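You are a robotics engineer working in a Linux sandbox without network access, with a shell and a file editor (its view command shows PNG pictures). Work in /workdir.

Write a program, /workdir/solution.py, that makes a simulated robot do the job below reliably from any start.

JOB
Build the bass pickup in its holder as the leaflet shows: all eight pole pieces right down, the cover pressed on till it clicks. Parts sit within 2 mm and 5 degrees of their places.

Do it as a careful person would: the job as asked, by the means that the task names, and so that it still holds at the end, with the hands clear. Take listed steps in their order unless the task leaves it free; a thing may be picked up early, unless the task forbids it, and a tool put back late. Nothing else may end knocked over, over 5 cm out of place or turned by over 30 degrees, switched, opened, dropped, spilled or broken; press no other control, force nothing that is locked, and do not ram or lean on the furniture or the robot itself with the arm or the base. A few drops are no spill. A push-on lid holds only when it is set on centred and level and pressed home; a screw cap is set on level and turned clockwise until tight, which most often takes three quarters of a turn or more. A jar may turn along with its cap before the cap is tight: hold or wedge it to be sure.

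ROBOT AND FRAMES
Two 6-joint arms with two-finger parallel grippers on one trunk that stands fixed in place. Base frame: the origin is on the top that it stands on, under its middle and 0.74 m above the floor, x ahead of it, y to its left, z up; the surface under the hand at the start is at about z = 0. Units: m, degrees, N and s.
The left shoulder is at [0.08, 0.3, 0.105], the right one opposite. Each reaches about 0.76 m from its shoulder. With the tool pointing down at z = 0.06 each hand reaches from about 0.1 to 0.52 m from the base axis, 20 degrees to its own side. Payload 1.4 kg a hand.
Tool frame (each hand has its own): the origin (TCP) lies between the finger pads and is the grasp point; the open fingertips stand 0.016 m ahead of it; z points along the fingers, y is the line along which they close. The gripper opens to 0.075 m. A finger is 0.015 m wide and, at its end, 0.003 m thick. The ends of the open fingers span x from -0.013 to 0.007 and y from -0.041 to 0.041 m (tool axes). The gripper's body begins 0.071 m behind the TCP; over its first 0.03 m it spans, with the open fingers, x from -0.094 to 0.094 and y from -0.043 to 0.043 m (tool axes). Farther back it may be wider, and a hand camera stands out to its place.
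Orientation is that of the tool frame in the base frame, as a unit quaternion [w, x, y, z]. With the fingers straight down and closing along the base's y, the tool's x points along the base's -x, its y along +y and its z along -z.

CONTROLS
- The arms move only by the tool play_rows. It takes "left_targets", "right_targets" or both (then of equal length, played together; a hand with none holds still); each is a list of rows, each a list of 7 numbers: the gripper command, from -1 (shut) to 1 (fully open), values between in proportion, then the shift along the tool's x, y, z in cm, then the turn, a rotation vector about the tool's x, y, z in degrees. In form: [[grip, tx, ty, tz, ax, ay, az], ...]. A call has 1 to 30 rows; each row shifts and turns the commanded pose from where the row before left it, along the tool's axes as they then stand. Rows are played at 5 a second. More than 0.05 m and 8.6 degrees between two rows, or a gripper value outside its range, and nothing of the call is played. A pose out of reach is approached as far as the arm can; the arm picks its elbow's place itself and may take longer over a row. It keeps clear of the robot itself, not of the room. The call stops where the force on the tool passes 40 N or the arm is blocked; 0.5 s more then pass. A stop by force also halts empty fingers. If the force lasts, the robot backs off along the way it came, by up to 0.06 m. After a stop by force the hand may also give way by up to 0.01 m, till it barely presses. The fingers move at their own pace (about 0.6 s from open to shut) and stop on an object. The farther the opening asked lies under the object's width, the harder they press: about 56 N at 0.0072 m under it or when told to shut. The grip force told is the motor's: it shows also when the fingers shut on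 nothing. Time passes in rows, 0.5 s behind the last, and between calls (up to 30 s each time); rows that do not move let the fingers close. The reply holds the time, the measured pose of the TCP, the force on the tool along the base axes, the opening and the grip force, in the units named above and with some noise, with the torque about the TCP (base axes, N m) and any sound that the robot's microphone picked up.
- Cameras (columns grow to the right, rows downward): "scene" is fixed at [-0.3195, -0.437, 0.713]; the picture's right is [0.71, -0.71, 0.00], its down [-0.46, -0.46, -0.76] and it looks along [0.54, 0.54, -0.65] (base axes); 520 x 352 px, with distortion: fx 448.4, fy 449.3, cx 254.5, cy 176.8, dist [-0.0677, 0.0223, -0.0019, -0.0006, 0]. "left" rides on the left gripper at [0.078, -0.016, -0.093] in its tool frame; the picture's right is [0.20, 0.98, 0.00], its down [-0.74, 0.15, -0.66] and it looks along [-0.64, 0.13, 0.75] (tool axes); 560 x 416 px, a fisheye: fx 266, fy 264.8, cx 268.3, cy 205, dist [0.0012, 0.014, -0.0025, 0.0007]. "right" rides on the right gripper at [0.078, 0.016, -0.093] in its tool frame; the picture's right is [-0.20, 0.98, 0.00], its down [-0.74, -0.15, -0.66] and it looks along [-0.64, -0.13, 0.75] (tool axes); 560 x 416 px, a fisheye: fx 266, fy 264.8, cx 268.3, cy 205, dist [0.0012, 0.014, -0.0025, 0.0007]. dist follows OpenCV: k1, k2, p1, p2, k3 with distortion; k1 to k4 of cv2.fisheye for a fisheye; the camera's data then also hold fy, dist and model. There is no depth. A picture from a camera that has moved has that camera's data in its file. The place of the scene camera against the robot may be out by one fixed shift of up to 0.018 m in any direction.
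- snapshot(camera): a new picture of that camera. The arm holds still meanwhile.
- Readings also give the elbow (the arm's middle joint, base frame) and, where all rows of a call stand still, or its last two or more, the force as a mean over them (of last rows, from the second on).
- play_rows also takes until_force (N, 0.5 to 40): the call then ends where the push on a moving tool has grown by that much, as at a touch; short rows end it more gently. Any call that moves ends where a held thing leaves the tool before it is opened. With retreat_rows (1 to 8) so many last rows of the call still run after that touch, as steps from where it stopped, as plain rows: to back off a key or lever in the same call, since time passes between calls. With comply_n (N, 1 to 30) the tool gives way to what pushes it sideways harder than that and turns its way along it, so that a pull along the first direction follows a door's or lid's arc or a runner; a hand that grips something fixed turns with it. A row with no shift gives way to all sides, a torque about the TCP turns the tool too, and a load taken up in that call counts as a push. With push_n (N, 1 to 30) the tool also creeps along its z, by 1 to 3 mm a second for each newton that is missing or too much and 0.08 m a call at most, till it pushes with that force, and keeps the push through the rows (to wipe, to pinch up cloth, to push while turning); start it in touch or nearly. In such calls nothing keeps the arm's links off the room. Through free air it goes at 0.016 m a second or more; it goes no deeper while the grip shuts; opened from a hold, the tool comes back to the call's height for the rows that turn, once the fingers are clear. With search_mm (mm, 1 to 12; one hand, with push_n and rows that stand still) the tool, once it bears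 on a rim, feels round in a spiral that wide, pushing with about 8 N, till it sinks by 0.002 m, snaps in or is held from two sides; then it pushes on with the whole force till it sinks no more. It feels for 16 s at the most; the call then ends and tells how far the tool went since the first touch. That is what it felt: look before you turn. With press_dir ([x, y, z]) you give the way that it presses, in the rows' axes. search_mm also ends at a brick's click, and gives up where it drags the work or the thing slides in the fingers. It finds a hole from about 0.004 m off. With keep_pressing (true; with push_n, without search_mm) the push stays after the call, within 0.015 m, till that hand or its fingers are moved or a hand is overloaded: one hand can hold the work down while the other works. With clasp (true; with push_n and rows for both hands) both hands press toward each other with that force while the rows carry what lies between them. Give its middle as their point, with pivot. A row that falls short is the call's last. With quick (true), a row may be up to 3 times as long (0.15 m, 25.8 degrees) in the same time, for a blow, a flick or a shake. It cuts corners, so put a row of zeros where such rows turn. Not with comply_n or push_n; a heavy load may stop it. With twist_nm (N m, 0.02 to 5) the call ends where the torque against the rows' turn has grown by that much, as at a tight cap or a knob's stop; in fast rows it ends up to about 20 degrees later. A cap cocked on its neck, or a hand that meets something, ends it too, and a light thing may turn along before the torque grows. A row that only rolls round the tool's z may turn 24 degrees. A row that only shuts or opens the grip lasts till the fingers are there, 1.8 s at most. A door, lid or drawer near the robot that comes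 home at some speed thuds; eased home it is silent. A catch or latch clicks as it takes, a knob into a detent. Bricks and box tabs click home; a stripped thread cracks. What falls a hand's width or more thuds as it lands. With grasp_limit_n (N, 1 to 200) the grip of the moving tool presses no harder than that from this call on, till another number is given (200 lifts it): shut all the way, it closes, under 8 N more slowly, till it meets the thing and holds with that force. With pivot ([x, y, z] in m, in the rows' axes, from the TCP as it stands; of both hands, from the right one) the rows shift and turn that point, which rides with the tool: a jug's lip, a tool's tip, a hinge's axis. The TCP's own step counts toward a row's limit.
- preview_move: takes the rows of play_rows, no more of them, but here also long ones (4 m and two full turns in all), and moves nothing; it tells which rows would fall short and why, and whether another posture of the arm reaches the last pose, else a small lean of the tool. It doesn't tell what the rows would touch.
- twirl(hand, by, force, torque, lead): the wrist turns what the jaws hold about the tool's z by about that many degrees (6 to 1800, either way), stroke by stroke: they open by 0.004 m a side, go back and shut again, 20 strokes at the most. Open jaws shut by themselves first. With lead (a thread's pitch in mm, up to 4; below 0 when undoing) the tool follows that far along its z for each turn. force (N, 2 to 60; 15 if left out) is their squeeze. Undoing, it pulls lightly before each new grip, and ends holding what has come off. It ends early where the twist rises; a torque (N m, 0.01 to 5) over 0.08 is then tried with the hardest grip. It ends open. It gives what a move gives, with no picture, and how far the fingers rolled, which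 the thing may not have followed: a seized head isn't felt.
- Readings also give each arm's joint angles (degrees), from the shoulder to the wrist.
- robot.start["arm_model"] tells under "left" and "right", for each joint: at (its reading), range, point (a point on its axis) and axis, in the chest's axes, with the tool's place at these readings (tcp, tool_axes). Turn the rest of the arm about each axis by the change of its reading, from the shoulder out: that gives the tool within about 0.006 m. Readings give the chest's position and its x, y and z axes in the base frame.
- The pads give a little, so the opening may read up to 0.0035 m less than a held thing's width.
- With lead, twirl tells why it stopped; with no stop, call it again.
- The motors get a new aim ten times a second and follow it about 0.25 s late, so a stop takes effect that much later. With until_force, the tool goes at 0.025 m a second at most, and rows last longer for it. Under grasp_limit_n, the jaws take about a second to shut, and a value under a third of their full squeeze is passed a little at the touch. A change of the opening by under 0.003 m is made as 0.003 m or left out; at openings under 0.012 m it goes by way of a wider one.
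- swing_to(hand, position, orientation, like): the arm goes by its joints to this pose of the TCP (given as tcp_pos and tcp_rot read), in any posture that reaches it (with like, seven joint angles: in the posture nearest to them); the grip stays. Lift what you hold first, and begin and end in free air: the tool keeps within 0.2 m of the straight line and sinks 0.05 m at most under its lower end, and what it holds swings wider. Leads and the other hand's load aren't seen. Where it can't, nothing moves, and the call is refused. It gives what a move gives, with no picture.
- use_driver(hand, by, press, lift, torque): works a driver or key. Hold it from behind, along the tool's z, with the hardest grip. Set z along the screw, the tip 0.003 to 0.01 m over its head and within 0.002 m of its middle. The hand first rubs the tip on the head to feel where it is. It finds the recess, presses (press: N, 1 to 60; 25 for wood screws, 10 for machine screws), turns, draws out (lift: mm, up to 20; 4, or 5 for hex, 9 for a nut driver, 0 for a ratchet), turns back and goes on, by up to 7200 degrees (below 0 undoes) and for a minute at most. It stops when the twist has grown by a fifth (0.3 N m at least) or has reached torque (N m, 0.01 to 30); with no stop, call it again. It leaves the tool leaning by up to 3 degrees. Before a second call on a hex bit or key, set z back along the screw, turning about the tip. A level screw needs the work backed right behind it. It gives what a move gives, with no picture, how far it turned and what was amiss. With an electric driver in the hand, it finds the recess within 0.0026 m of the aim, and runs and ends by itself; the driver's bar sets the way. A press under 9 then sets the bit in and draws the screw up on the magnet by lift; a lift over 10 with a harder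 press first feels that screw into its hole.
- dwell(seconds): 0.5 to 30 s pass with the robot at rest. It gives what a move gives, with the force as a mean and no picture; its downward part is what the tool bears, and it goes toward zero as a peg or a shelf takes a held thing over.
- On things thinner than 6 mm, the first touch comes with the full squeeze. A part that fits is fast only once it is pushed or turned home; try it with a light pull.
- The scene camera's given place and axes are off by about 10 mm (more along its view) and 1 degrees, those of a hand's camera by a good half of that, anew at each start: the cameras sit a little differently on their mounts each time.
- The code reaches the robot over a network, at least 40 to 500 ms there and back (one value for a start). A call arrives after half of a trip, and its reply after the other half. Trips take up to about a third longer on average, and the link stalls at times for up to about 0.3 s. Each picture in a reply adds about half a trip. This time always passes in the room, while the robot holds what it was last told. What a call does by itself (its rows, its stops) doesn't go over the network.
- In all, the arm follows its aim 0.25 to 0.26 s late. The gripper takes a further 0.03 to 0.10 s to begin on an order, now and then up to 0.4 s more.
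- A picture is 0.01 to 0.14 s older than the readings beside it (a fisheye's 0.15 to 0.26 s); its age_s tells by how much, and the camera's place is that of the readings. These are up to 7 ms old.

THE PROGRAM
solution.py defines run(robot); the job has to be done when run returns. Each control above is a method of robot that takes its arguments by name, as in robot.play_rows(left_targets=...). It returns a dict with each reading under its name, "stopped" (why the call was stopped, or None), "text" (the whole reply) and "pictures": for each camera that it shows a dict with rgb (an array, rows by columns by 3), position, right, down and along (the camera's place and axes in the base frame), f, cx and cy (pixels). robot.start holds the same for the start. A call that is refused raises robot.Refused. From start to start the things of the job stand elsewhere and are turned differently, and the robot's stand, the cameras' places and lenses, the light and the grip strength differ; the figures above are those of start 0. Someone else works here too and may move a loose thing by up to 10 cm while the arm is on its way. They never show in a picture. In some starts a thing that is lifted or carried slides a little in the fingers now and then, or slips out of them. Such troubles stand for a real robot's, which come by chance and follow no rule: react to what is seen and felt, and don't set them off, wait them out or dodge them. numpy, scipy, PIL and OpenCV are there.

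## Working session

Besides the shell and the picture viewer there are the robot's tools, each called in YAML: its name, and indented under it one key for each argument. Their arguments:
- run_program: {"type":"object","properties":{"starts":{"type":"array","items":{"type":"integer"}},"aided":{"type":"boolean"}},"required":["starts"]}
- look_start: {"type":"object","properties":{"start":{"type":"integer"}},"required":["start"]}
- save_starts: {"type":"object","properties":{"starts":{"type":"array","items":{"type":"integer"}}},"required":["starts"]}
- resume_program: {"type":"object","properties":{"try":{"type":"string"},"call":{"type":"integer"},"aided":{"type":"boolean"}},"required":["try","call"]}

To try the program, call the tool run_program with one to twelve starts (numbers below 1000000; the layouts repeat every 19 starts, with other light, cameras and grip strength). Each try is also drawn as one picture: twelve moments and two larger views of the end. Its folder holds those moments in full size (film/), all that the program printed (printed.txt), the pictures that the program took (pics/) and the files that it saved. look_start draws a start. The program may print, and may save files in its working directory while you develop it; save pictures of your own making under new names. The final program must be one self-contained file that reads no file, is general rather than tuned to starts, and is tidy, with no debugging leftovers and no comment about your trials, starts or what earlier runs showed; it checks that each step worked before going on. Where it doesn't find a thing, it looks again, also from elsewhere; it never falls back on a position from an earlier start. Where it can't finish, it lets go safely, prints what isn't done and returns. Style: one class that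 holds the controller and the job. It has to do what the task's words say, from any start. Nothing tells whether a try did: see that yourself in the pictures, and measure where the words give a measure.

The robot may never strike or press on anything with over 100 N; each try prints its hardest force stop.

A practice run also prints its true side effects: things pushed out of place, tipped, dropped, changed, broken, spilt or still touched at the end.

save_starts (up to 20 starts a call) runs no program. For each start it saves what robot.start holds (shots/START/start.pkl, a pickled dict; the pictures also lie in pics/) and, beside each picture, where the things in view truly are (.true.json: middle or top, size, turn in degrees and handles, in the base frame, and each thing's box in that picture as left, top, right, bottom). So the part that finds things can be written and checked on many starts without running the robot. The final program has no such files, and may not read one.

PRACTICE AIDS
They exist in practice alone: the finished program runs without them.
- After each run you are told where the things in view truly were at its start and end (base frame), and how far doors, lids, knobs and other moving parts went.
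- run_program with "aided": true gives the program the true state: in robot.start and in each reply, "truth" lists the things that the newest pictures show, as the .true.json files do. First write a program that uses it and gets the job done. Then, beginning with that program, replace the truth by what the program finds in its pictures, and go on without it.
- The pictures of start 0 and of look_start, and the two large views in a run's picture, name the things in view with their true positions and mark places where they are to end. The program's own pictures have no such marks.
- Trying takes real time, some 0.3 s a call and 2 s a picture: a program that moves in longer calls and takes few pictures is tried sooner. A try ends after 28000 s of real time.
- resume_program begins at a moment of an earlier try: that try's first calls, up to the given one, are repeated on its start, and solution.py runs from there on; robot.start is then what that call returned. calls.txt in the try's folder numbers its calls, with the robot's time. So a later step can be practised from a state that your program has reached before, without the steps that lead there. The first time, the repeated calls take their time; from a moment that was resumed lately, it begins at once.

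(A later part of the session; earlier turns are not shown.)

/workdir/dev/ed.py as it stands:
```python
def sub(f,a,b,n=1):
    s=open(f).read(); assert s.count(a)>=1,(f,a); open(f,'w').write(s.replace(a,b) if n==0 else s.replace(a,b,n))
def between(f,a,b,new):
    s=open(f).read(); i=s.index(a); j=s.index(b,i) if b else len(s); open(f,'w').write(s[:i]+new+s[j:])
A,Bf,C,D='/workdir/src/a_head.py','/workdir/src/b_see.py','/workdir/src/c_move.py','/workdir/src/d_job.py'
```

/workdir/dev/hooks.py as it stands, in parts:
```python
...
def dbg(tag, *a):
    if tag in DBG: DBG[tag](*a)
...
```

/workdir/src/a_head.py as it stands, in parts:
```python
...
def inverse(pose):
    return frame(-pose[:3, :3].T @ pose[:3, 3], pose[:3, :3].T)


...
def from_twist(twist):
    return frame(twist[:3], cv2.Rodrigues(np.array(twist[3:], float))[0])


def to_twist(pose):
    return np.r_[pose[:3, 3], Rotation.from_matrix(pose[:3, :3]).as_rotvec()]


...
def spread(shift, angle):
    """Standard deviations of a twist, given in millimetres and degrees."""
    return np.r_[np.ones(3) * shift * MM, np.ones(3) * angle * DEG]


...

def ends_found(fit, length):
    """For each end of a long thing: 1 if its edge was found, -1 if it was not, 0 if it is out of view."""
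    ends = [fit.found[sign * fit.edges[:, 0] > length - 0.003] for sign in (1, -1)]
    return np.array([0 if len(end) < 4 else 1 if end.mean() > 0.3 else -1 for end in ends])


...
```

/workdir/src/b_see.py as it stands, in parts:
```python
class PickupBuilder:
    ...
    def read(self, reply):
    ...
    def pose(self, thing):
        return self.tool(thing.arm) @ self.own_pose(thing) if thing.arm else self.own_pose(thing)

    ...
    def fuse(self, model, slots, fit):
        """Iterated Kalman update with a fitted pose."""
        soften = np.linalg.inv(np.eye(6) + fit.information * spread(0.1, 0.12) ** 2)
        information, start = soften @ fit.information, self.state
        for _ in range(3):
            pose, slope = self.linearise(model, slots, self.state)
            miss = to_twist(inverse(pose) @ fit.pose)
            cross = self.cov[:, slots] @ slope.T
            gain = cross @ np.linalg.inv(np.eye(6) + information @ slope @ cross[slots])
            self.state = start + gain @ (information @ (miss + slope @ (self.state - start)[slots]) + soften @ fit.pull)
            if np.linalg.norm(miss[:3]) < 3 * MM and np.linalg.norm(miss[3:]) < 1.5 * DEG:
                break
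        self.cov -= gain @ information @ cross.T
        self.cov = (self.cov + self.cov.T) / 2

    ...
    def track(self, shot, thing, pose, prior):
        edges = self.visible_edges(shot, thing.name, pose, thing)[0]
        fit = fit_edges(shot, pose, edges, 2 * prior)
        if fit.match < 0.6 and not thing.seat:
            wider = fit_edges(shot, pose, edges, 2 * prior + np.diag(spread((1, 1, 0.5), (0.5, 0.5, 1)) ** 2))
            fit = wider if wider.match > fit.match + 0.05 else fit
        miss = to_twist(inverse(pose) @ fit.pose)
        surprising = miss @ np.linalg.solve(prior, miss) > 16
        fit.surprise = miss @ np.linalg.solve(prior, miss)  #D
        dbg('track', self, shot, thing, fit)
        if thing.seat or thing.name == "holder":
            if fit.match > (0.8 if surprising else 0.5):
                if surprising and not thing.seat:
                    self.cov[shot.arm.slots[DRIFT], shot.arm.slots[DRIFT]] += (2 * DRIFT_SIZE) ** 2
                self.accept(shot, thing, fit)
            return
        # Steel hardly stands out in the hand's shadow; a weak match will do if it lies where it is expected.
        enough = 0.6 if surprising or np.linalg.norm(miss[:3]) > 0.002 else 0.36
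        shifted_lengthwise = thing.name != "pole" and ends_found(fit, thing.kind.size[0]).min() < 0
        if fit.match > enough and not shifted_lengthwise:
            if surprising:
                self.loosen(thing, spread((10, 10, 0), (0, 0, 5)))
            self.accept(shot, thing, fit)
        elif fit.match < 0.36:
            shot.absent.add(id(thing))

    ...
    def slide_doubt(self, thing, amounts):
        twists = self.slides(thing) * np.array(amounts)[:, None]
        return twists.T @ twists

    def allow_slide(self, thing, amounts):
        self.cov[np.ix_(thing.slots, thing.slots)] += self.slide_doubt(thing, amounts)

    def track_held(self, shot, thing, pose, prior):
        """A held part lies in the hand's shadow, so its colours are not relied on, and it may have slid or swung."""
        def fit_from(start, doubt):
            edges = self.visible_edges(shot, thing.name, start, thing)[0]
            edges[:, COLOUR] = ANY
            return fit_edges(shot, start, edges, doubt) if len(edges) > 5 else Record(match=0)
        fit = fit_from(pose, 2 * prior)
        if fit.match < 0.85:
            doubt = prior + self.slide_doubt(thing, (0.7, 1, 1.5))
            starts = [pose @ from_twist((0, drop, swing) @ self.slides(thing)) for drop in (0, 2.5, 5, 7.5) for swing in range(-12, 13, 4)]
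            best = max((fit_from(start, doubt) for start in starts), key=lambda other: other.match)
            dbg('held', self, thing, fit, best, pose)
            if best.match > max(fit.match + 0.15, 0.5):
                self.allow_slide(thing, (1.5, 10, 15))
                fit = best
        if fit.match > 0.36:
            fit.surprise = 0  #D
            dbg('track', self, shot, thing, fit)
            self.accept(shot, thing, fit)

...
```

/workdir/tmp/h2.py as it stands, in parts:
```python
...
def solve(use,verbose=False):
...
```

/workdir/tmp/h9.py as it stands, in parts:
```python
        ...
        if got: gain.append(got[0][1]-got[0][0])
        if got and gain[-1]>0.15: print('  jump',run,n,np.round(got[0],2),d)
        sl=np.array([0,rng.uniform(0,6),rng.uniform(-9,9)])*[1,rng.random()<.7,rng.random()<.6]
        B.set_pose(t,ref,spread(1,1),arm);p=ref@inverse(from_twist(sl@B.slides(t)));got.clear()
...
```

```bash
cd /workdir; cat > tmp/e1.py <<'E'
exec(open('/workdir/dev/ed.py').read())
between(Bf,'''        fit = fit_from(pose, 2 * prior)
''','''        if fit.match > 0.36:''','''        fit, swing = fit_from(pose, 2 * prior), 1.5 if thing.name == "pole" else 10
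        slid = fit.match > 0.8 and surprise(pose, prior, fit) > 12
        if fit.match < 0.85:
            doubt = prior + self.slide_doubt(thing, (0.7, 1, min(swing, 2)))
            slides = [(0, drop, angle) for drop in (0, 2.5, 5, 7.5) for angle in (0, -4, 4, -8, 8) if abs(angle) < swing]
            best = max((fit_from(pose @ from_twist(slide @ self.slides(thing)), doubt) for slide in slides), key=lambda other: other.match)
            dbg('held', self, thing, fit, best, pose)
            if best.match > max(fit.match + 0.15, 0.5):
                fit, slid = best, True
        if slid:
            dbg('say', 'slide allowed', thing.name, surprise(pose, prior, fit), to_twist(inverse(pose) @ fit.pose) / spread(1, 1))
            self.allow_slide(thing, (1, 10, swing))
''')
sub(Bf,'''        miss = to_twist(inverse(pose) @ fit.pose)
        surprising = miss @ np.linalg.solve(prior, miss) > 16
        fit.surprise = miss @ np.linalg.solve(prior, miss)  #D
''','''        surprising = surprise(pose, prior, fit) > 16
        fit.surprise = surprise(pose, prior, fit)  #D
''')
sub(Bf,'np.linalg.norm(miss[:3]) > 0.002 else 0.36','np.linalg.norm(fit.pose[:3, 3] - pose[:3, 3]) > 0.002 else 0.36')
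sub(Bf,'''            miss = to_twist(inverse(pose) @ fit.pose)
            if name == "holder" or miss @ np.linalg.solve(prior + np.diag(spread(1.5, 1.5) ** 2), miss) < 16:
''','''            if name == "holder" or surprise(pose, prior + np.diag(spread(1.5, 1.5) ** 2), fit) < 16:
''')
sub(Bf,'fit.surprise = 0  #D','fit.surprise = surprise(pose, prior, fit)  #D')
sub(A,'''def ends_found(''','''def surprise(pose, covariance, fit):
    """Squared distance of a fit from the expected pose, in standard deviations."""
    miss = to_twist(inverse(pose) @ fit.pose)
    return miss @ np.linalg.solve(covariance, miss)


def ends_found(''')
E
python3 tmp/e1.py; sed -i "s/rng.uniform(-9,9)/rng.uniform(-5,5)/; s/if got and gain\[-1\]>0.15:/if abs(d[[0,2,4]]).max()>1.3:/" tmp/h9.py
python3 tmp/h9.py plate coil > tmp/o0.txt 2>&1 & python3 tmp/h9.py cover pole > tmp/o1.txt 2>&1; wait; cat tmp/o0.txt tmp/o1.txt;  python3 tmp/t5.py 0 > tmp/o0.txt 2>&1 & python3 tmp/t5.py 1 > tmp/o1.txt 2>&1; wait; cat tmp/o0.txt tmp/o1.txt | cut -c1-170 | sort -n | grep -v -e 'miss \[\] false \[\]' -e det
```

```text
  bad 021_start19 28 [ 3.82 -2.3 ] [-0.21  2.13  1.8 ] [[0.78 0.81]]
  bad 021_start19 31 [4.88 0.  ] [-0.7   2.45  1.97] [[0.76 0.82]]
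  bad 021_start32 32 [0.   4.95] [ 0.2   1.27 -3.08] [[0.73 0.76]]
plate 24 gain [0.02 0.03 0.04 0.06] median err [0.05 0.02 0.2  0.09 0.17 0.06] 0.2s
coil 48 gain  median err [0.34 0.07 0.36 0.04 0.24 0.05] 0.0s
  bad 021_start19 236 [4.88 0.  ] [-0.82  1.2   0.08] [[0.54 0.6 ]]
cover 24 gain [0.   0.02 0.02 0.03] median err [0.18 0.04 0.22 0.05 0.06 0.04] 0.2s
  bad 021_start19 198 [0.24 2.32] [ 0.18  0.28 -2.01] [[0.8 0.8]]
  bad 021_start20 117 [ 0.   -4.34] [-0.82  0.32  4.64] []
  bad 021_start20 200 [ 0.   -2.58] [-0.49  0.12  2.41] [[0.82 0.8 ]]
  bad 021_start25 96 [ 0.75 -2.12] [-0.74  0.47  2.11] [[0.65 0.74]]
  bad 021_start26 177 [2.44 0.  ] [-0.99  1.4  -0.52] [[0.73 0.76]]
  bad 021_start26 215 [2.49 3.3 ] [-0.29  1.34 -3.13] []
  bad 021_start26 300 [ 0.   -3.73] [-0.7   0.15  3.84] [[0.82 0.82]]
  bad 021_start27 88 [ 2.28 -0.  ] [-0.84  1.28 -0.5 ] [[0.8 0.9]]
  bad 021_start27 124 [ 4.65 -0.  ] [-1.45  3.54 -0.2 ] [[0.64 0.75]]
  bad 021_start29 108 [ 0.   -4.11] [-0.84  0.26  4.45] [[0.81 0.81]]
  bad 021_start29 155 [0.   2.73] [ 0.66  0.22 -2.42] [[0.81 0.8 ]]
  bad 021_start29 193 [ 1.92 -3.12] [-1.59  1.    2.64] [[0.66 0.68]]
  bad 021_start31 135 [ 0.   -1.82] [-0.38  0.18  2.16] [[0.76 0.88]]
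  bad 021_start31 171 [3.04 2.9 ] [-0.7   1.71 -2.84] [[0.77 0.78]]
  bad 021_start32 183 [0.39 3.35] [ 0.5   0.29 -2.92] [[0.79 0.79]]
  bad 021_start33 237 [ 2.17 -0.83] [-1.11  1.    0.37] [[0.81 0.81]]
  bad 021_start34 160 [0.   2.53] [ 0.68  0.2  -2.35] [[0.68 0.67]]
pole 48 gain [0.01 0.03 0.05 0.11] median err [0.22 0.04 0.25 0.02 0.81 0.  ] 0.0s
    lost [('pole', array([ 0.32, -0.32]))]
    lost [('pole', array([ 0.32, -0.32]))]
plate 18 match [0.9  0.92 0.94 0.96 0.98] surprise [ 4.66  7.38  9.13 10.91]
plate 25 match [0.83 0.89 0.89 0.9  0.98] surprise [ 3.84  6.2  13.17 16.54]
pole 151 match [0.31 0.6  0.64 0.7  0.79] surprise [ 1.71  3.15  6.   12.68]
pole 167 match [0.24 0.54 0.62 0.71 0.79] surprise [ 1.5   3.15  6.06 11.49]
1 4s maxerr 2.9 miss [] false [('pole', array([ 0.39, -0.26, -0.  ]), 1)]
2 6s maxerr 2.3 miss [] false [('pole', array([ 0.37, -0.23,  0.  ]), 1)]
16 5s maxerr 1.8 miss [] false [('pole', array([0.26, 0.18, 0.  ]), 2)]
```

```bash
cd /workdir && ls && wc -l src/*.py && cat dev/build.py && python3 dev/build.py dev && ls runs | tail -20
```

```text
dev
pics
runs
shots
solution.py
src
start0
tmp
  501 src/a_head.py
  497 src/b_see.py
  294 src/c_move.py
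  379 src/d_job.py
 1671 total
import sys,re
parts=[open(f'/workdir/src/{f}.py').read() for f in ('a_head','b_see','c_move','d_job')]
s=''.join(parts)
if sys.argv[1]=='final':
    s='\n'.join(l for l in s.split('\n') if not l.strip().startswith('dbg(') and not l.endswith('#D'))
else:
    resume=sys.argv[2] if len(sys.argv)>2 and sys.argv[2]!='-' else None
    if resume: resume='/workdir/runs/'+resume
    extra=open(sys.argv[3]).read() if len(sys.argv)>3 else ''
    s+=open('/workdir/dev/hooks.py').read()+f'RESUME={resume!r}\nENTRY={"experiment(B)" if extra else "B.work()"!r}\n'+extra
compile(s,'solution','exec');open('/workdir/solution.py','w').write(s);print('built',len(s.split('\n')),'lines')
built 1739 lines
015_start1
016_start1
017_start2
018_start2
019_start1
020_start3
020_start4
020_start5
021_start19
021_start20
021_start25
021_start26
021_start27
021_start28
021_start29
021_start30
021_start31
021_start32
021_start33
021_start34
```

```bash
cd /workdir && cat src/a_head.py
```

```text
"""Builds the bass pickup in its holder: baseplate, two coils, eight pole pieces, cover.

The arms are soft and their readings are off, so everything is steered by the hand cameras.
One Kalman filter holds the arms' errors, the cameras' mounts and the pose of every thing; it
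is fed by fitting each thing's edges to the pictures.  Lengths are in metres and angles in
radians unless they are written with MM or DEG.  A thing's frame lies in the middle of its
foot, with x along its long side.
"""
from itertools import combinations, islice
from types import SimpleNamespace as Record

import cv2
import numpy as np
from scipy.ndimage import gaussian_filter1d
from scipy.spatial.transform import Rotation

MM, DEG = 0.001, np.pi / 180
QUADRANTS = np.array([(1, 1), (-1, 1), (1, -1), (-1, -1)])


# ---------------------------------------------------------------- rigid motions

def turn(axis, angle):
    """Rotation matrix about the x (0), y (1) or z (2) axis."""
    i, j = (axis + 1) % 3, (axis + 2) % 3
    matrix = np.eye(3)
    matrix[i, i] = matrix[j, j] = np.cos(angle)
    matrix[j, i] = np.sin(angle)
    matrix[i, j] = -matrix[j, i]
    return matrix


def frame(position=(0, 0, 0), axes=np.eye(3)):
    pose = np.eye(4)
    pose[:3, :3], pose[:3, 3] = axes, position
    return pose


def level(x, y, z, yaw):
    return frame((x, y, z), turn(2, yaw))


def inverse(pose):
    return frame(-pose[:3, :3].T @ pose[:3, 3], pose[:3, :3].T)


def moved(pose, points):
    return points @ pose[:3, :3].T + pose[:3, 3]


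def from_twist(twist):
    return frame(twist[:3], cv2.Rodrigues(np.array(twist[3:], float))[0])


def to_twist(pose):
    return np.r_[pose[:3, 3], Rotation.from_matrix(pose[:3, :3]).as_rotvec()]


def yaw_of(pose):
    return np.arctan2(pose[1, 0], pose[0, 0])


def raised(pose, height):
    return frame((0, 0, height)) @ pose


def spread(shift, angle):
    """Standard deviations of a twist, given in millimetres and degrees."""
    return np.r_[np.ones(3) * shift * MM, np.ones(3) * angle * DEG]


# ---------------------------------------------------------------- the arms

DOWN = np.diag([-1.0, 1.0, -1.0])
UPPER_ARM, FOREARM, WRIST = 0.264, np.array([0.245, 0, 0.06]), 0.074
HAND = np.array([0.044, 0, 0.1663])
JOINT_LOW = np.array([-148, -88, -88, -178, -88, -118]) * DEG
JOINT_HIGH = np.array([148, 118, 85, -2, 88, 118]) * DEG
FRICTION = np.array([[0.5, 1.12, 0.95, 1.25, 0.9, 0.78],        # how far a joint trails its command, forward
                     [0.5, 1.55, 1.2, 1.25, 0.9, 0.78]]) * DEG   # and backward
HOLD = np.array([0.3, 0.2, 0.2, 0.4, 0.4, 0.4]) * DEG            # a lead that takes up the play and moves nothing
SCATTER = np.array([0.09, 0.15, 0.2, 0.12, 0.1, 0.1]) * DEG      # how finely a joint can be set
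BACKLASH = np.array([0.21, 0.05, 0.03, 0.15, 0.11, 0.11]) * DEG
STIFFNESS = np.array([80.0, 80.0, 80.0, 10.0, 10.0, 10.0])       # N m per radian
SHOULDER = np.eye(6)[1]
RUN_UP, SHOULDER_STEP = 0.65 * DEG, 1.3 * DEG      # a shorter step may not break a joint loose
ROW_UNITS = spread(10, 1)
FULL_OPENING, TRAVEL_HEIGHT, HOVER = 0.075, 0.095, 0.0055

# An arm's part of the filter's state: errors of its joints, of its stand, its hand and its camera.
OFFSET, PLAY, SAG, DRIFT, FOOT, PALM, MOUNT = (np.arange(6) + 6 * k for k in range(7))
DRIFT_SIZE = np.array([0.05, 0.05, 0.05, 0.07, 0.07, 0.06]) * DEG
ARM_MEAN = np.r_[np.zeros(6), BACKLASH, np.array([0, -0.1, -0.42, -0.3, -0.3, 0]) * DEG, np.zeros(6),
                 spread(0, (0, -1, 0)), spread((-1.6, 0, -1), 0), np.zeros(6)]
ARM_SPREAD = np.r_[np.array([0.4, 0.3, 0.3, 2.2, 1.5, 2.2]) * DEG, np.full(6, 0.05 * DEG),
                   np.array([0, 0.04, 0.1, 0.3, 0.5, 0]) * DEG, DRIFT_SIZE,
                   spread(40, (0.2, 0.25, 0.1)), spread((0.6, 0.6, 1.0), 0.2), spread((5, 4, 6), 0.5)]


def forward(base, joints):
    axes = turn(2, joints[0])
    position = base + axes[:, 0] * 0.02
    for angle, link in zip(joints[1:4], ((0, 0, UPPER_ARM), FOREARM, (0, 0, -WRIST))):
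        axes = axes @ turn(1, angle)
        position = position + axes @ link
    axes = axes @ turn(0, joints[4]) @ turn(2, joints[5]) @ DOWN
    return frame(position + axes @ HAND, axes)


def backward(base, pose):
    """Joint angles for a tool pose; None if it is out of reach."""
    wrist = pose[:3, 3] - pose[:3, :3] @ HAND - base
    swing = np.arctan2(wrist[1], wrist[0])
    axes = turn(2, -swing) @ pose[:3, :3] @ DOWN
    pitch = np.arctan2(axes[0, 2], axes[2, 2])
    out = np.hypot(wrist[0], wrist[1]) - 0.02 + WRIST * np.sin(pitch)
    up = wrist[2] + WRIST * np.cos(pitch)
    fore = np.linalg.norm(FOREARM)
    cosine = (out ** 2 + up ** 2 - UPPER_ARM ** 2 - fore ** 2) / (2 * UPPER_ARM * fore)
    if abs(cosine) > 1:
        return None
    bend = np.arccos(cosine)
    shoulder = np.arctan2(out, up) - np.arctan2(fore * np.sin(bend), UPPER_ARM + fore * cosine)
    elbow = bend - np.arctan2(FOREARM[0], FOREARM[2])
    return np.array([swing, shoulder, elbow, pitch - shoulder - elbow,
                     -np.arcsin(axes[1, 2]), np.arctan2(axes[1, 0], axes[1, 1])])


def pose_to_ask(base, joints):
    """The robot stops short of stretching its elbow; asking for this pose makes up for that."""
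    bend = joints[2] + np.arctan2(FOREARM[0], FOREARM[2])
    shortfall = min(0.085 / np.sin(bend / 2) ** 2, 1.8) - 0.15
    return forward(base, joints - shortfall * DEG * np.array([0, -0.5, 1, -0.5, 0, 0]))


def jacobian(base, joints):
    """Shift and turn of the tool, in base axes, per radian of each joint."""
    pose = forward(base, joints)
    columns = []
    for step in np.eye(6) * 1e-6:
        other = forward(base, joints + step)
        spin = other[:3, :3] @ pose[:3, :3].T
        columns.append(np.r_[other[:3, 3] - pose[:3, 3], spin[2, 1], spin[0, 2], spin[1, 0]])
    return np.array(columns).T * 1e6


def gravity_load(base, joints):
    """Rough measure of the weight that each joint bears."""
    motion = jacobian(base, joints)
    hand = forward(base, joints)[:3, :3] @ (-0.044, 0, -0.13)
    load = motion[2] + np.cross(hand, (0, 0, 1)) @ motion[3:]
    load[1] -= 0.2 * np.sin(joints[1])
    return 10 * load


def joint_margin(joints):
    return -np.pi if joints is None else min((joints - JOINT_LOW).min(), (JOINT_HIGH - joints).min())


def hand_pose(position, yaw=0.0, lean=0.0):
    """Tool pointing down, facing along yaw, its fingers leaning forward by lean."""
    return frame(position, turn(2, yaw) @ turn(1, -lean) @ DOWN)


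# ---------------------------------------------------------------- edge models
# A model is a table of edge samples.  Each has a point, a tangent, an outward direction, the
# side from which it is seen (1 from outside, -1 from inside, 0 always) and colour weights
# under which the inside is the brighter (all zero: any change of colour will do), and a weight.

POINT, TANGENT, OUTWARD, SIDE, COLOUR, WEIGHT = slice(0, 3), slice(3, 6), slice(6, 9), 9, slice(10, 13), 13
WARM, BRIGHT, ANY = np.array([1.0, 0, -1.0]), np.array([0.4, 0.45, 0.15]), np.zeros(3)
YELLOW, CREAM = np.array([0.5, 0.5, -1.0]), np.array([0.55, 0.45, 0])
DARK, BROWN, LIT = np.array([-0.1, -0.3, -0.6]), np.array([0.3, 0, -1.0]), np.array([0.2, 0.2, 0.8])


def samples(points, tangents, outward, side, colour):
    table = np.ones((len(points), 14))
    table[:, POINT], table[:, TANGENT], table[:, OUTWARD] = np.array(points) * MM, tangents, outward
    table[:, SIDE], table[:, COLOUR] = side, colour
    return table


def flat_edges(points, outward, z, side, colour):
    """Level edges, given for one quadrant and mirrored into all four."""
    points = (QUADRANTS[:, None] * points).reshape(-1, 2)
    outward = (QUADRANTS[:, None] * outward).reshape(-1, 2)
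    outward = np.c_[outward, np.zeros(len(points))]
    return samples(np.c_[points, np.full(len(points), z)], np.cross((0, 0, 1), outward), outward, side, colour)


def straight(start, end, z, count, side, colour):
    along = np.subtract(end, start) / np.linalg.norm(np.subtract(end, start))
    points = np.linspace(start + 1.2 * along, end - 1.2 * along, count)
    return flat_edges(points, np.tile((along[1], -along[0]), (count, 1)), z, side, colour)


def arc(centre, radius, z, count, side, colour, sweep=360):
    angles = (np.arange(count) + 0.5) * sweep * DEG / count
    outward = np.c_[np.cos(angles), np.sin(angles)]
    return flat_edges(centre + radius * outward, outward, z, side, colour)


def outline(a, b, radius, z, side, colour):
    """A rounded rectangle of half sizes a and b."""
    parts = [straight((a - radius, b), (0, b), z, round((a - radius) / 3.5), side, colour)]
    if b - radius > 4:
        parts.append(straight((a, 0), (a, b - radius), z, round((b - radius) / 3), side, colour))
    if radius:
        parts.append(arc((a - radius, b - radius), radius, z, round(radius / 1.7), side, colour, 90))
    return np.vstack(parts)


def doubtful(edges):
    edges[:, WEIGHT] = 0.05
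    return edges


def board_edges(a, b, height):
    return np.vstack([outline(a, b, 0, height, -1, WARM), outline(a, b, 0, height, 1, LIT), outline(a, b, 0, 0, 1, BROWN)])


def nest_edges(z_notch, z_rim, side):
    return np.vstack([straight((27.9, 21), (0, 21), z_notch, 8, side, -WARM),
                      straight((27.9, 27.9), (27.9, 21), z_notch, 3, side, -WARM),
                      straight((53.55, 30.9), (27.9, 30.9), z_rim, 8, side, -WARM),
                      straight((53.55, 0), (53.55, 30.9), z_rim, 10, side, -WARM)])


def post_edges(eye, x, y, radius, heights, colour):
    """The two flanks of an upright round post, as they are seen from eye."""
    flank = np.cross((0, 0, 1), eye / MM - (x, y, 0))
    flank /= np.linalg.norm(flank) + 1e-12
    return np.vstack([samples([(x, y, z) + radius * outward for z in heights], (0, 0, 1), outward, 0, colour)
                      for outward in (flank, -flank)])


FINGER_OUTER = np.array([(7, 2.95, 16), (7.2, 7.7, -11.5), (7.4, 22.8, -48)])
FINGER_INNER = np.array([(7, 0, 16), (-4.5, 0, 16), (-20.4, 0.13, -2.4), (-40.3, 1.7, -23.7), (-56.6, 2.75, -41.8)])


def finger_edges(opening):
    """Outline of both fingers in the tool frame; the inner edges show only when they are wide apart."""
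    runs = [(*FINGER_OUTER[:2], 8, (0, 1, 0)), (*FINGER_OUTER[1:], 12, (0, 1, 0)),
            (FINGER_INNER[0], FINGER_OUTER[0], 1, (0, 0, 1))]
    if opening > 0.045:
        runs += [(*FINGER_INNER[k:k + 2], count, (0, -1, 0)) for k, count in enumerate((2, 6, 6, 5))]
    table = []
    for start, end, count, outward in runs:
        share = (np.arange(count) + 1) / (count + 1)
        points = start + np.outer(share, end - start) + (0, opening / 2 / MM, 0)
        for mirror in np.array([(1, 1, 1), (1, -1, 1)]):
            table.append(samples(points * mirror, (end - start) * mirror / np.linalg.norm(end - start),
                                 outward * mirror, 0, DARK))
    return np.vstack(table)


def box(a, b, z0, z1, x0=None):
    return np.array([(-a if x0 is None else x0, -b, z0), (a, b, z1)]) * MM


def kind(count, size, rests, edges, colour, boxes=(), posts=()):
    """count: how many there are; size: half length, half width, height; rests: heights it is found at."""
    return Record(count=count, size=np.array(size) * MM, rests=np.array(rests) * MM, colour=colour,
                  edges=np.vstack(edges), boxes=list(boxes), posts=posts)


KINDS = {
    "holder": kind(1, (84.3, 49.5, 12), [0], [
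        board_edges(84.3, 49.5, 12),
        nest_edges(12, 12, 1), nest_edges(21.9, 25.35, -1), arc((72.7, 37.9), 4.15, 12.3, 10, 0, -WARM)], "wood",
        [box(53.55, 21, 12, 21.9), box(53.55, 30.9, 12, 24.4, 27.9), box(-27.9, 30.9, 12, 24.4, -53.55)]),
    "block": kind(1, (72.5, 39.8, 11), [0], [
        board_edges(72.5, 39.8, 11),
        *[arc((x, 22), 5.4, 11, 8, 0, (-1, 0, 0.5)) for x in (18, 54)]], "wood"),
    "coil": kind(2, (44.85, 11.05, 14), [0], [
        outline(44.85, 11.05, 9.15, 14, -1, CREAM), outline(44.85, 11.05, 9.15, 13.5, 1, CREAM),
        *[arc((x, 0), 4.92, 14, 8, 0, -BRIGHT, 180) for x in (9.5, 28.5)],
        arc((40.45, 0), 1.7, 14, 3, 0, -BRIGHT, 180)], "cream"),
    "cover": kind(1, (48.6, 26.65, 18), [0], [
        outline(48.2, 26.25, 4.9, 18, -1, DARK), outline(48.6, 26.65, 5.3, 0, 1, DARK),
        *[arc((x, 12), 5.37, 18.1, 10, 0, ANY) for x in (9.5, 28.5)]], "black"),
    "plate": kind(1, (48.85, 26.55, 2.6), [18, 0], [
        outline(48.85, 26.55, 4.9, 2.6, -1, YELLOW), *[doubtful(outline(48.85, 26.55, 4.9, z, 1, YELLOW)) for z in (0, 2.6)]], "brass",
        posts=[(x, y, 1.3, (3.5, 5, 6.5, 8), -BRIGHT) for x, y in QUADRANTS * (40.45, 12)]),
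    "pole": kind(8, (4.75, 4.75, 21), [0], [arc((0, 0), 4.7, 20.4, 4, 0, ANY, 90), arc((0, 0), 4.7, 0.9, 3, 1, ANY, 90)], "steel",
                 posts=[(0, 0, 4.75, np.linspace(1.5, 19.5, 9), ANY)]),
}
BLOCK_HOLES = np.array([(x, y, 4) for x in (-54, -18, 18, 54) for y in (-22, 22)]) * MM
POLE_RANGE = 0.3      # beyond this a pole is too small to be told
LEAFLET_LENGTH, LEAFLET_HEIGHT, LEAFLET_LEAN = 0.42, 0.27, 20 * DEG
GROUND = np.dstack([*np.mgrid[0.3:0.72:0.004, -0.56:0.56:0.004], np.zeros((105, 280))])      # where the leaflet may stand


# ---------------------------------------------------------------- gripping and keeping clear

def handling(grip_line, entry, caught, depth, turns, miss, tilt, yaw):
    """grip_line: height of the fingertips over the part's foot; entry: height over its seat at which it first
    touches; caught: how far it is in, from there, when it cannot miss any more; depth: how far the hand leads it
    in; turns: in how many ways it fits; then the misses that will do."""
    return Record(grip_line=grip_line * MM, entry=entry * MM, caught=caught * MM, depth=depth * MM,
                  turns=np.arange(turns) * 2 * np.pi / turns, tolerance=spread(miss, (tilt, tilt, yaw)))


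HANDLING = {"plate": handling(-4, 3.5, 2.3, 3.5, 2, 0.6, 1.2, 0.7), "coil": handling(10.5, 7.4, 1.8, 3, 2, 0.45, 1.2, 0.55),
            "pole": handling(12.5, 14, 3, 11, 24, 0.5, 1.5, 25), "cover": handling(8, 14.1, 5, 11, 2, 0.6, 1.2, 0.7)}
AIM_OFFSETS = 2.2 * np.array([(0, 0, 0), (0, 0, 0), (1, 0, 0), (-1, 0, 0), (0, 1, 0), (0, -1, 0)])      # in misses that will do
SEATING_PUSH, CLICK_PUSHES = 8, (13, 17, 21, 25, 29, 32)
TIP_GIVE = 0.001      # how far the fingertips yield under the seating push
LEANS = np.array([5, 10, 0, 15, -5, 20, -10, 25, -16, 30, -22, 35, -28, -34]) * DEG
PINCH = np.array([0, 0, 0.012])      # the point between the pads that a part is held at
NEST_FLOOR, ROW, PITCH = 0.0219, 0.012, 0.019
# The robot's own mast and the stands of its arms: each has a place, heights and the radii there.
COLUMNS = [((0, 0), (0.065, 0.075, 0.125, 0.135), (0.05, 0.035, 0.035, 0.02)),
           *[((0.06, y), (0.06, 0.08, 0.13, 0.15, 0.17), (0.048, 0.062, 0.062, 0.05, 0)) for y in (0.3, -0.3)]]
REST_SIZE = np.array([0.06, 0.02, 0.018])

# Views of the left hand, mirrored for the right one: x, y, z, yaw and lean in degrees, and perhaps an opening.
SURVEY = [(0.33, 0.29, 0.12, 0, 0, 0.075), (0.24, 0.25, 0.14, -90, 0, 0.04), (0.17, 0.10, 0.12, -100, 0), (0.32, 0.06, 0.12, -45, 10)]
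MORE_VIEWS = [(0.38, 0.17, 0.11, -20, 10), (0.38, 0.38, 0.11, 30, 10), (0.24, 0.43, 0.12, 60, 0), (0.26, 0.16, 0.11, 10, 0),
              (0.25, 0.02, 0.11, -110, 5), (0.35, 0.22, 0.11, -110, 0)]


def grip_pose(line, lean):
    """The tool's pose in the frame of a part, with its fingertips at the height line."""
    tips = 0.004 * np.cos(lean) + max(0.007 * np.sin(lean), -0.0045 * np.sin(lean))
    return hand_pose((0, 0, line + tips), 0, lean) @ frame(-PINCH)


def hand_points(side, opening):
    """Points on the fingers, the gripper's body, its camera and the wrist, in the tool frame."""
    points = [(x, y, z) for x in np.linspace(-94, 20, 6) for y in (-44, -20, 0, 20, 44) for z in (-69, -105)]
    points += [(x, y - 16 * side, z) for x in (45, 70, 94) for y in (-16, 0, 16) for z in (-76, -115)]
    points += [(108, -16 * side, -98)]
    points += [(45 * np.cos(a) - 44, 45 * np.sin(a), z) for a in np.arange(8) * 45 * DEG for z in (-150, -200, -250)]
    for z in (16, 12, 8, 3, -3, -10, -18, -28, -40, -55):
        far = np.interp(-z, -FINGER_INNER[1:, 2], FINGER_INNER[1:, 0])
        thick = np.interp(-z, -FINGER_OUTER[:, 2], FINGER_OUTER[:, 1])
        points += [(x, mirror * (opening / 2 / MM + y), z) for x in np.linspace(far, 7, 3 + round(-far / 7))
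                   for y in (0, thick) for mirror in (1, -1)]
    return np.array(points) * MM


def body_points(name):
    a, b, height = KINDS[name].size
    return np.array([(x, y, z) for x in np.linspace(-a, a, 2 + round(a / 0.006))
                     for y in np.linspace(-b, b, 2 + round(b / 0.006)) for z in (0, height)])


def robot_distance(points):
    return min((np.linalg.norm(points[:, :2] - place, axis=1) - np.interp(points[:, 2], heights, radii)).min()
               for place, heights, radii in COLUMNS)


def box_distance(points, bounds):
    beyond = np.maximum(bounds[0] - points, points - bounds[1])
    return (np.linalg.norm(beyond.clip(0), axis=1) + beyond.max(1).clip(None, 0)).min()


# ---------------------------------------------------------------- pictures

def project(lens, points):
    """Pixels of points given in a fisheye camera's frame."""
    off_axis = np.hypot(points[..., 0], points[..., 1]) + 1e-12
    angle = np.arctan2(off_axis, points[..., 2])
    scale = angle * np.polyval([*lens["dist"][::-1], 1], angle * angle) / off_axis
    return np.stack([lens["f"] * scale * points[..., 0] + lens["cx"],
                     lens["fy"] * scale * points[..., 1] + lens["cy"]], -1)


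def camera_pose(picture):
    left, _, right = np.linalg.svd(np.array([picture["right"], picture["down"], picture["along"]]).T)
    return frame(picture["position"], left @ right)


def pick_pixels(image, pixels, mode=cv2.INTER_LINEAR):
    pixels = pixels.astype(np.float32)
    return cv2.remap(image, pixels[..., 0], pixels[..., 1], mode)


def hidden(points, eye, bounds, slack=0.0004):
    """Which points a box hides from the eye."""
    rays = eye - points + 1e-12
    near, far = (bounds[0] + slack - points) / rays, (bounds[1] - slack - points) / rays
    return np.maximum(np.minimum(near, far).max(1), 0) < np.minimum(np.maximum(near, far).min(1), 1)


def edge_pixels(lens, pose, edges):
    """Pixel, tangent and outward normal of each edge sample."""
    points = edges[:, POINT]
    pixels = project(lens, moved(pose, points))
    along = project(lens, moved(pose, points + 1e-4 * edges[:, TANGENT])) - pixels
    outward = project(lens, moved(pose, points + 1e-4 * edges[:, OUTWARD])) - pixels
    along /= np.linalg.norm(along, axis=1, keepdims=True) + 1e-12
    normals = along[:, ::-1] * (1, -1)
    return pixels, along, normals * np.where((normals * outward).sum(1) < 0, -1, 1)[:, None]


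def edge_motion(lens, pose, points, normals):
    """Pixels that each sample moves along its normal per unit of a twist of its thing."""
    pixels = project(lens, moved(pose, points))
    shift = np.stack([((project(lens, moved(pose, points + step)) - pixels) * normals).sum(1)
                      for step in np.eye(3) * 1e-6], 1) * 1e6
    return np.c_[shift, np.cross(points, shift)]


def find_edges(shot, pose, edges, reach):
    """The likeliest edge within reach pixels of each sample: its pixel, normal and strength."""
    pixels, along, normals = edge_pixels(shot.lens, pose, edges)
    steps = np.arange(-reach - 3, reach + 3.01, 0.5)
    scan = pixels[:, None] + steps[:, None] * normals[:, None]
    profile = sum(pick_pixels(shot.light, scan + k * along[:, None], cv2.INTER_CUBIC) for k in (-0.8, 0, 0.8)) / 3
    change = -2 * gaussian_filter1d(profile, 1.6, axis=1, order=1)
    weights = edges[:, None, COLOUR]
    slope = np.where(weights.any(2), (change * weights).sum(2), np.linalg.norm(change, axis=2) / np.sqrt(3))
    peaks = np.zeros(slope.shape, bool)
    peaks[:, 6:-6] = (slope[:, 6:-6] >= slope[:, 5:-7]) & (slope[:, 6:-6] > slope[:, 7:-5])
    merit = np.where(peaks, slope * np.exp(-0.5 * (steps / (1.1 * reach)) ** 2), 0)
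    rows, best = np.arange(len(edges)), merit.argmax(1).clip(1)
    before, top, after = (slope[rows, best + k] for k in (-1, 0, 1))
    offset = steps[best] + (0.25 * (before - after) / np.minimum(before - 2 * top + after, -1e-9)).clip(-0.5, 0.5)
    brightness = profile[rows, best].mean(1) + 1
    strength = np.where(merit[rows, best] > 0, top / (np.minimum(0.7, 0.17 * np.sqrt(brightness.clip(1))) + 0.02 * brightness), 0)
    return pixels + offset[:, None] * normals, normals, strength, np.tanh(4 * change[rows, best].mean(1) / brightness)


def fit_edges(shot, pose, edges, prior):
    """Fits a model to a picture, starting from pose with the covariance prior.

    A seventh unknown lets the bright side of all edges swell.  Gives the pose in the camera's
    frame, the edges' information matrix and remaining pull there, and the share of the samples
    that found their edge."""
    points, weights = edges[:, POINT], edges[:, WEIGHT]
    motion = edge_motion(shot.lens, pose, points, edge_pixels(shot.lens, pose, edges)[2])
    doubt = np.sqrt(np.percentile(((motion @ prior) * motion).sum(1), 80))
    stiffness, guess = np.diag([0.0] * 6 + [0.25 ** -2]), np.zeros(7)
    stiffness[:6, :6] = np.linalg.inv(prior)
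    for reach in [r for r in (12, 8, 5) if r < 4 * doubt] + [3, 2, 1.5]:
        current = pose @ from_twist(guess[:6])
        found, normals, strength, swell = find_edges(shot, current, edges, reach)
        trust = ramp(strength, 0.75, 2.25)
        motion = np.c_[edge_motion(shot.lens, current, points, normals), swell]
        for scale in max(reach / 4, 0.4) * np.array([2.5, 1.5, 1, 1, 1]):
            pixels = project(shot.lens, moved(pose @ from_twist(guess[:6]), points))
            miss = ((found - pixels) * normals).sum(1) - swell * guess[6]
            weighted = motion.T * weights * trust / (scale ** 2 + miss ** 2) * min(1, 60 / weights.sum())
            information, pull = weighted @ motion, weighted @ miss
            step = np.linalg.solve(information + stiffness, pull - stiffness @ guess)
            guess = guess + step
    pull = pull - information @ step
    coupling = information[:6, 6] / (information[6, 6] + stiffness[6, 6])
    return Record(pose=pose @ from_twist(guess[:6]), information=information[:6, :6] - np.outer(coupling, information[6, :6]),
                  pull=pull[:6], found=(abs(miss) < 0.7) * trust, match=np.average((abs(miss) < 0.7) * trust, weights=weights), edges=edges,
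                  swell=guess[6])


def surprise(pose, covariance, fit):
    """Squared distance of a fit from the expected pose, in standard deviations."""
    miss = to_twist(inverse(pose) @ fit.pose)
    return miss @ np.linalg.solve(covariance, miss)


def ends_found(fit, length):
    """For each end of a long thing: 1 if its edge was found, -1 if it was not, 0 if it is out of view."""
    ends = [fit.found[sign * fit.edges[:, 0] > length - 0.003] for sign in (1, -1)]
    return np.array([0 if len(end) < 4 else 1 if end.mean() > 0.3 else -1 for end in ends])


def ramp(values, start, end):
    return np.clip((values - start) / (end - start), 0, 1)


def colour_map(tint, colour):
    """How much each pixel looks like a material; tint is the log colour against the table's."""
    warmth, lightness = tint[..., 0] - tint[..., 2], tint.mean(-1)
    wood = ramp(warmth, 0.6, 0.95)
    cream = ramp(tint[..., 0], 0.25, 0.5) * ramp(warmth, 0.15, 0.35) * ramp(lightness, -0.05, 0.15)
    return {"wood": wood, "cream": cream, "brass": np.maximum(wood, cream),
            "black": ramp(lightness, -0.35, -0.7)}[colour]


def footprint_kernel(name, yaw, cell):
    """Template that answers to a thing's top in a map of its colour."""
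    a, b, _ = KINDS[name].size
    grid = np.arange(-round((np.hypot(a, b) + 0.014) / cell), round((np.hypot(a, b) + 0.014) / cell) + 1) * cell
    along = abs(grid[:, None] * np.cos(yaw) + grid * np.sin(yaw))
    across = abs(grid * np.cos(yaw) - grid[:, None] * np.sin(yaw))
    outside = np.maximum(along - a, across - b)
    inside, around = outside < 0, (outside > 0.002) & (outside < 0.013)
    if name == "holder":
        nest = (along < 0.05) & (across < 0.022)
        inside &= (along > 0.056) | (across > 0.033)
        return (inside / inside.sum() - 0.5 * around / around.sum() - 0.5 * nest / nest.sum()).astype(np.float32)
    return (inside / inside.sum() - around / around.sum()).astype(np.float32)


def disc_contrast(image, cell):
    """How far a pole's top stands out from nearly all that lies around it."""
    smooth = cv2.GaussianBlur(image, (0, 0), 0.0014 / cell)
    around = [np.roll(smooth, np.round(0.008 / cell * np.array([np.cos(a), np.sin(a)])).astype(int), (0, 1))
              for a in np.arange(12) * 30 * DEG]
    return smooth - np.sort(around, axis=0)[-3], np.median(around, axis=0)
```

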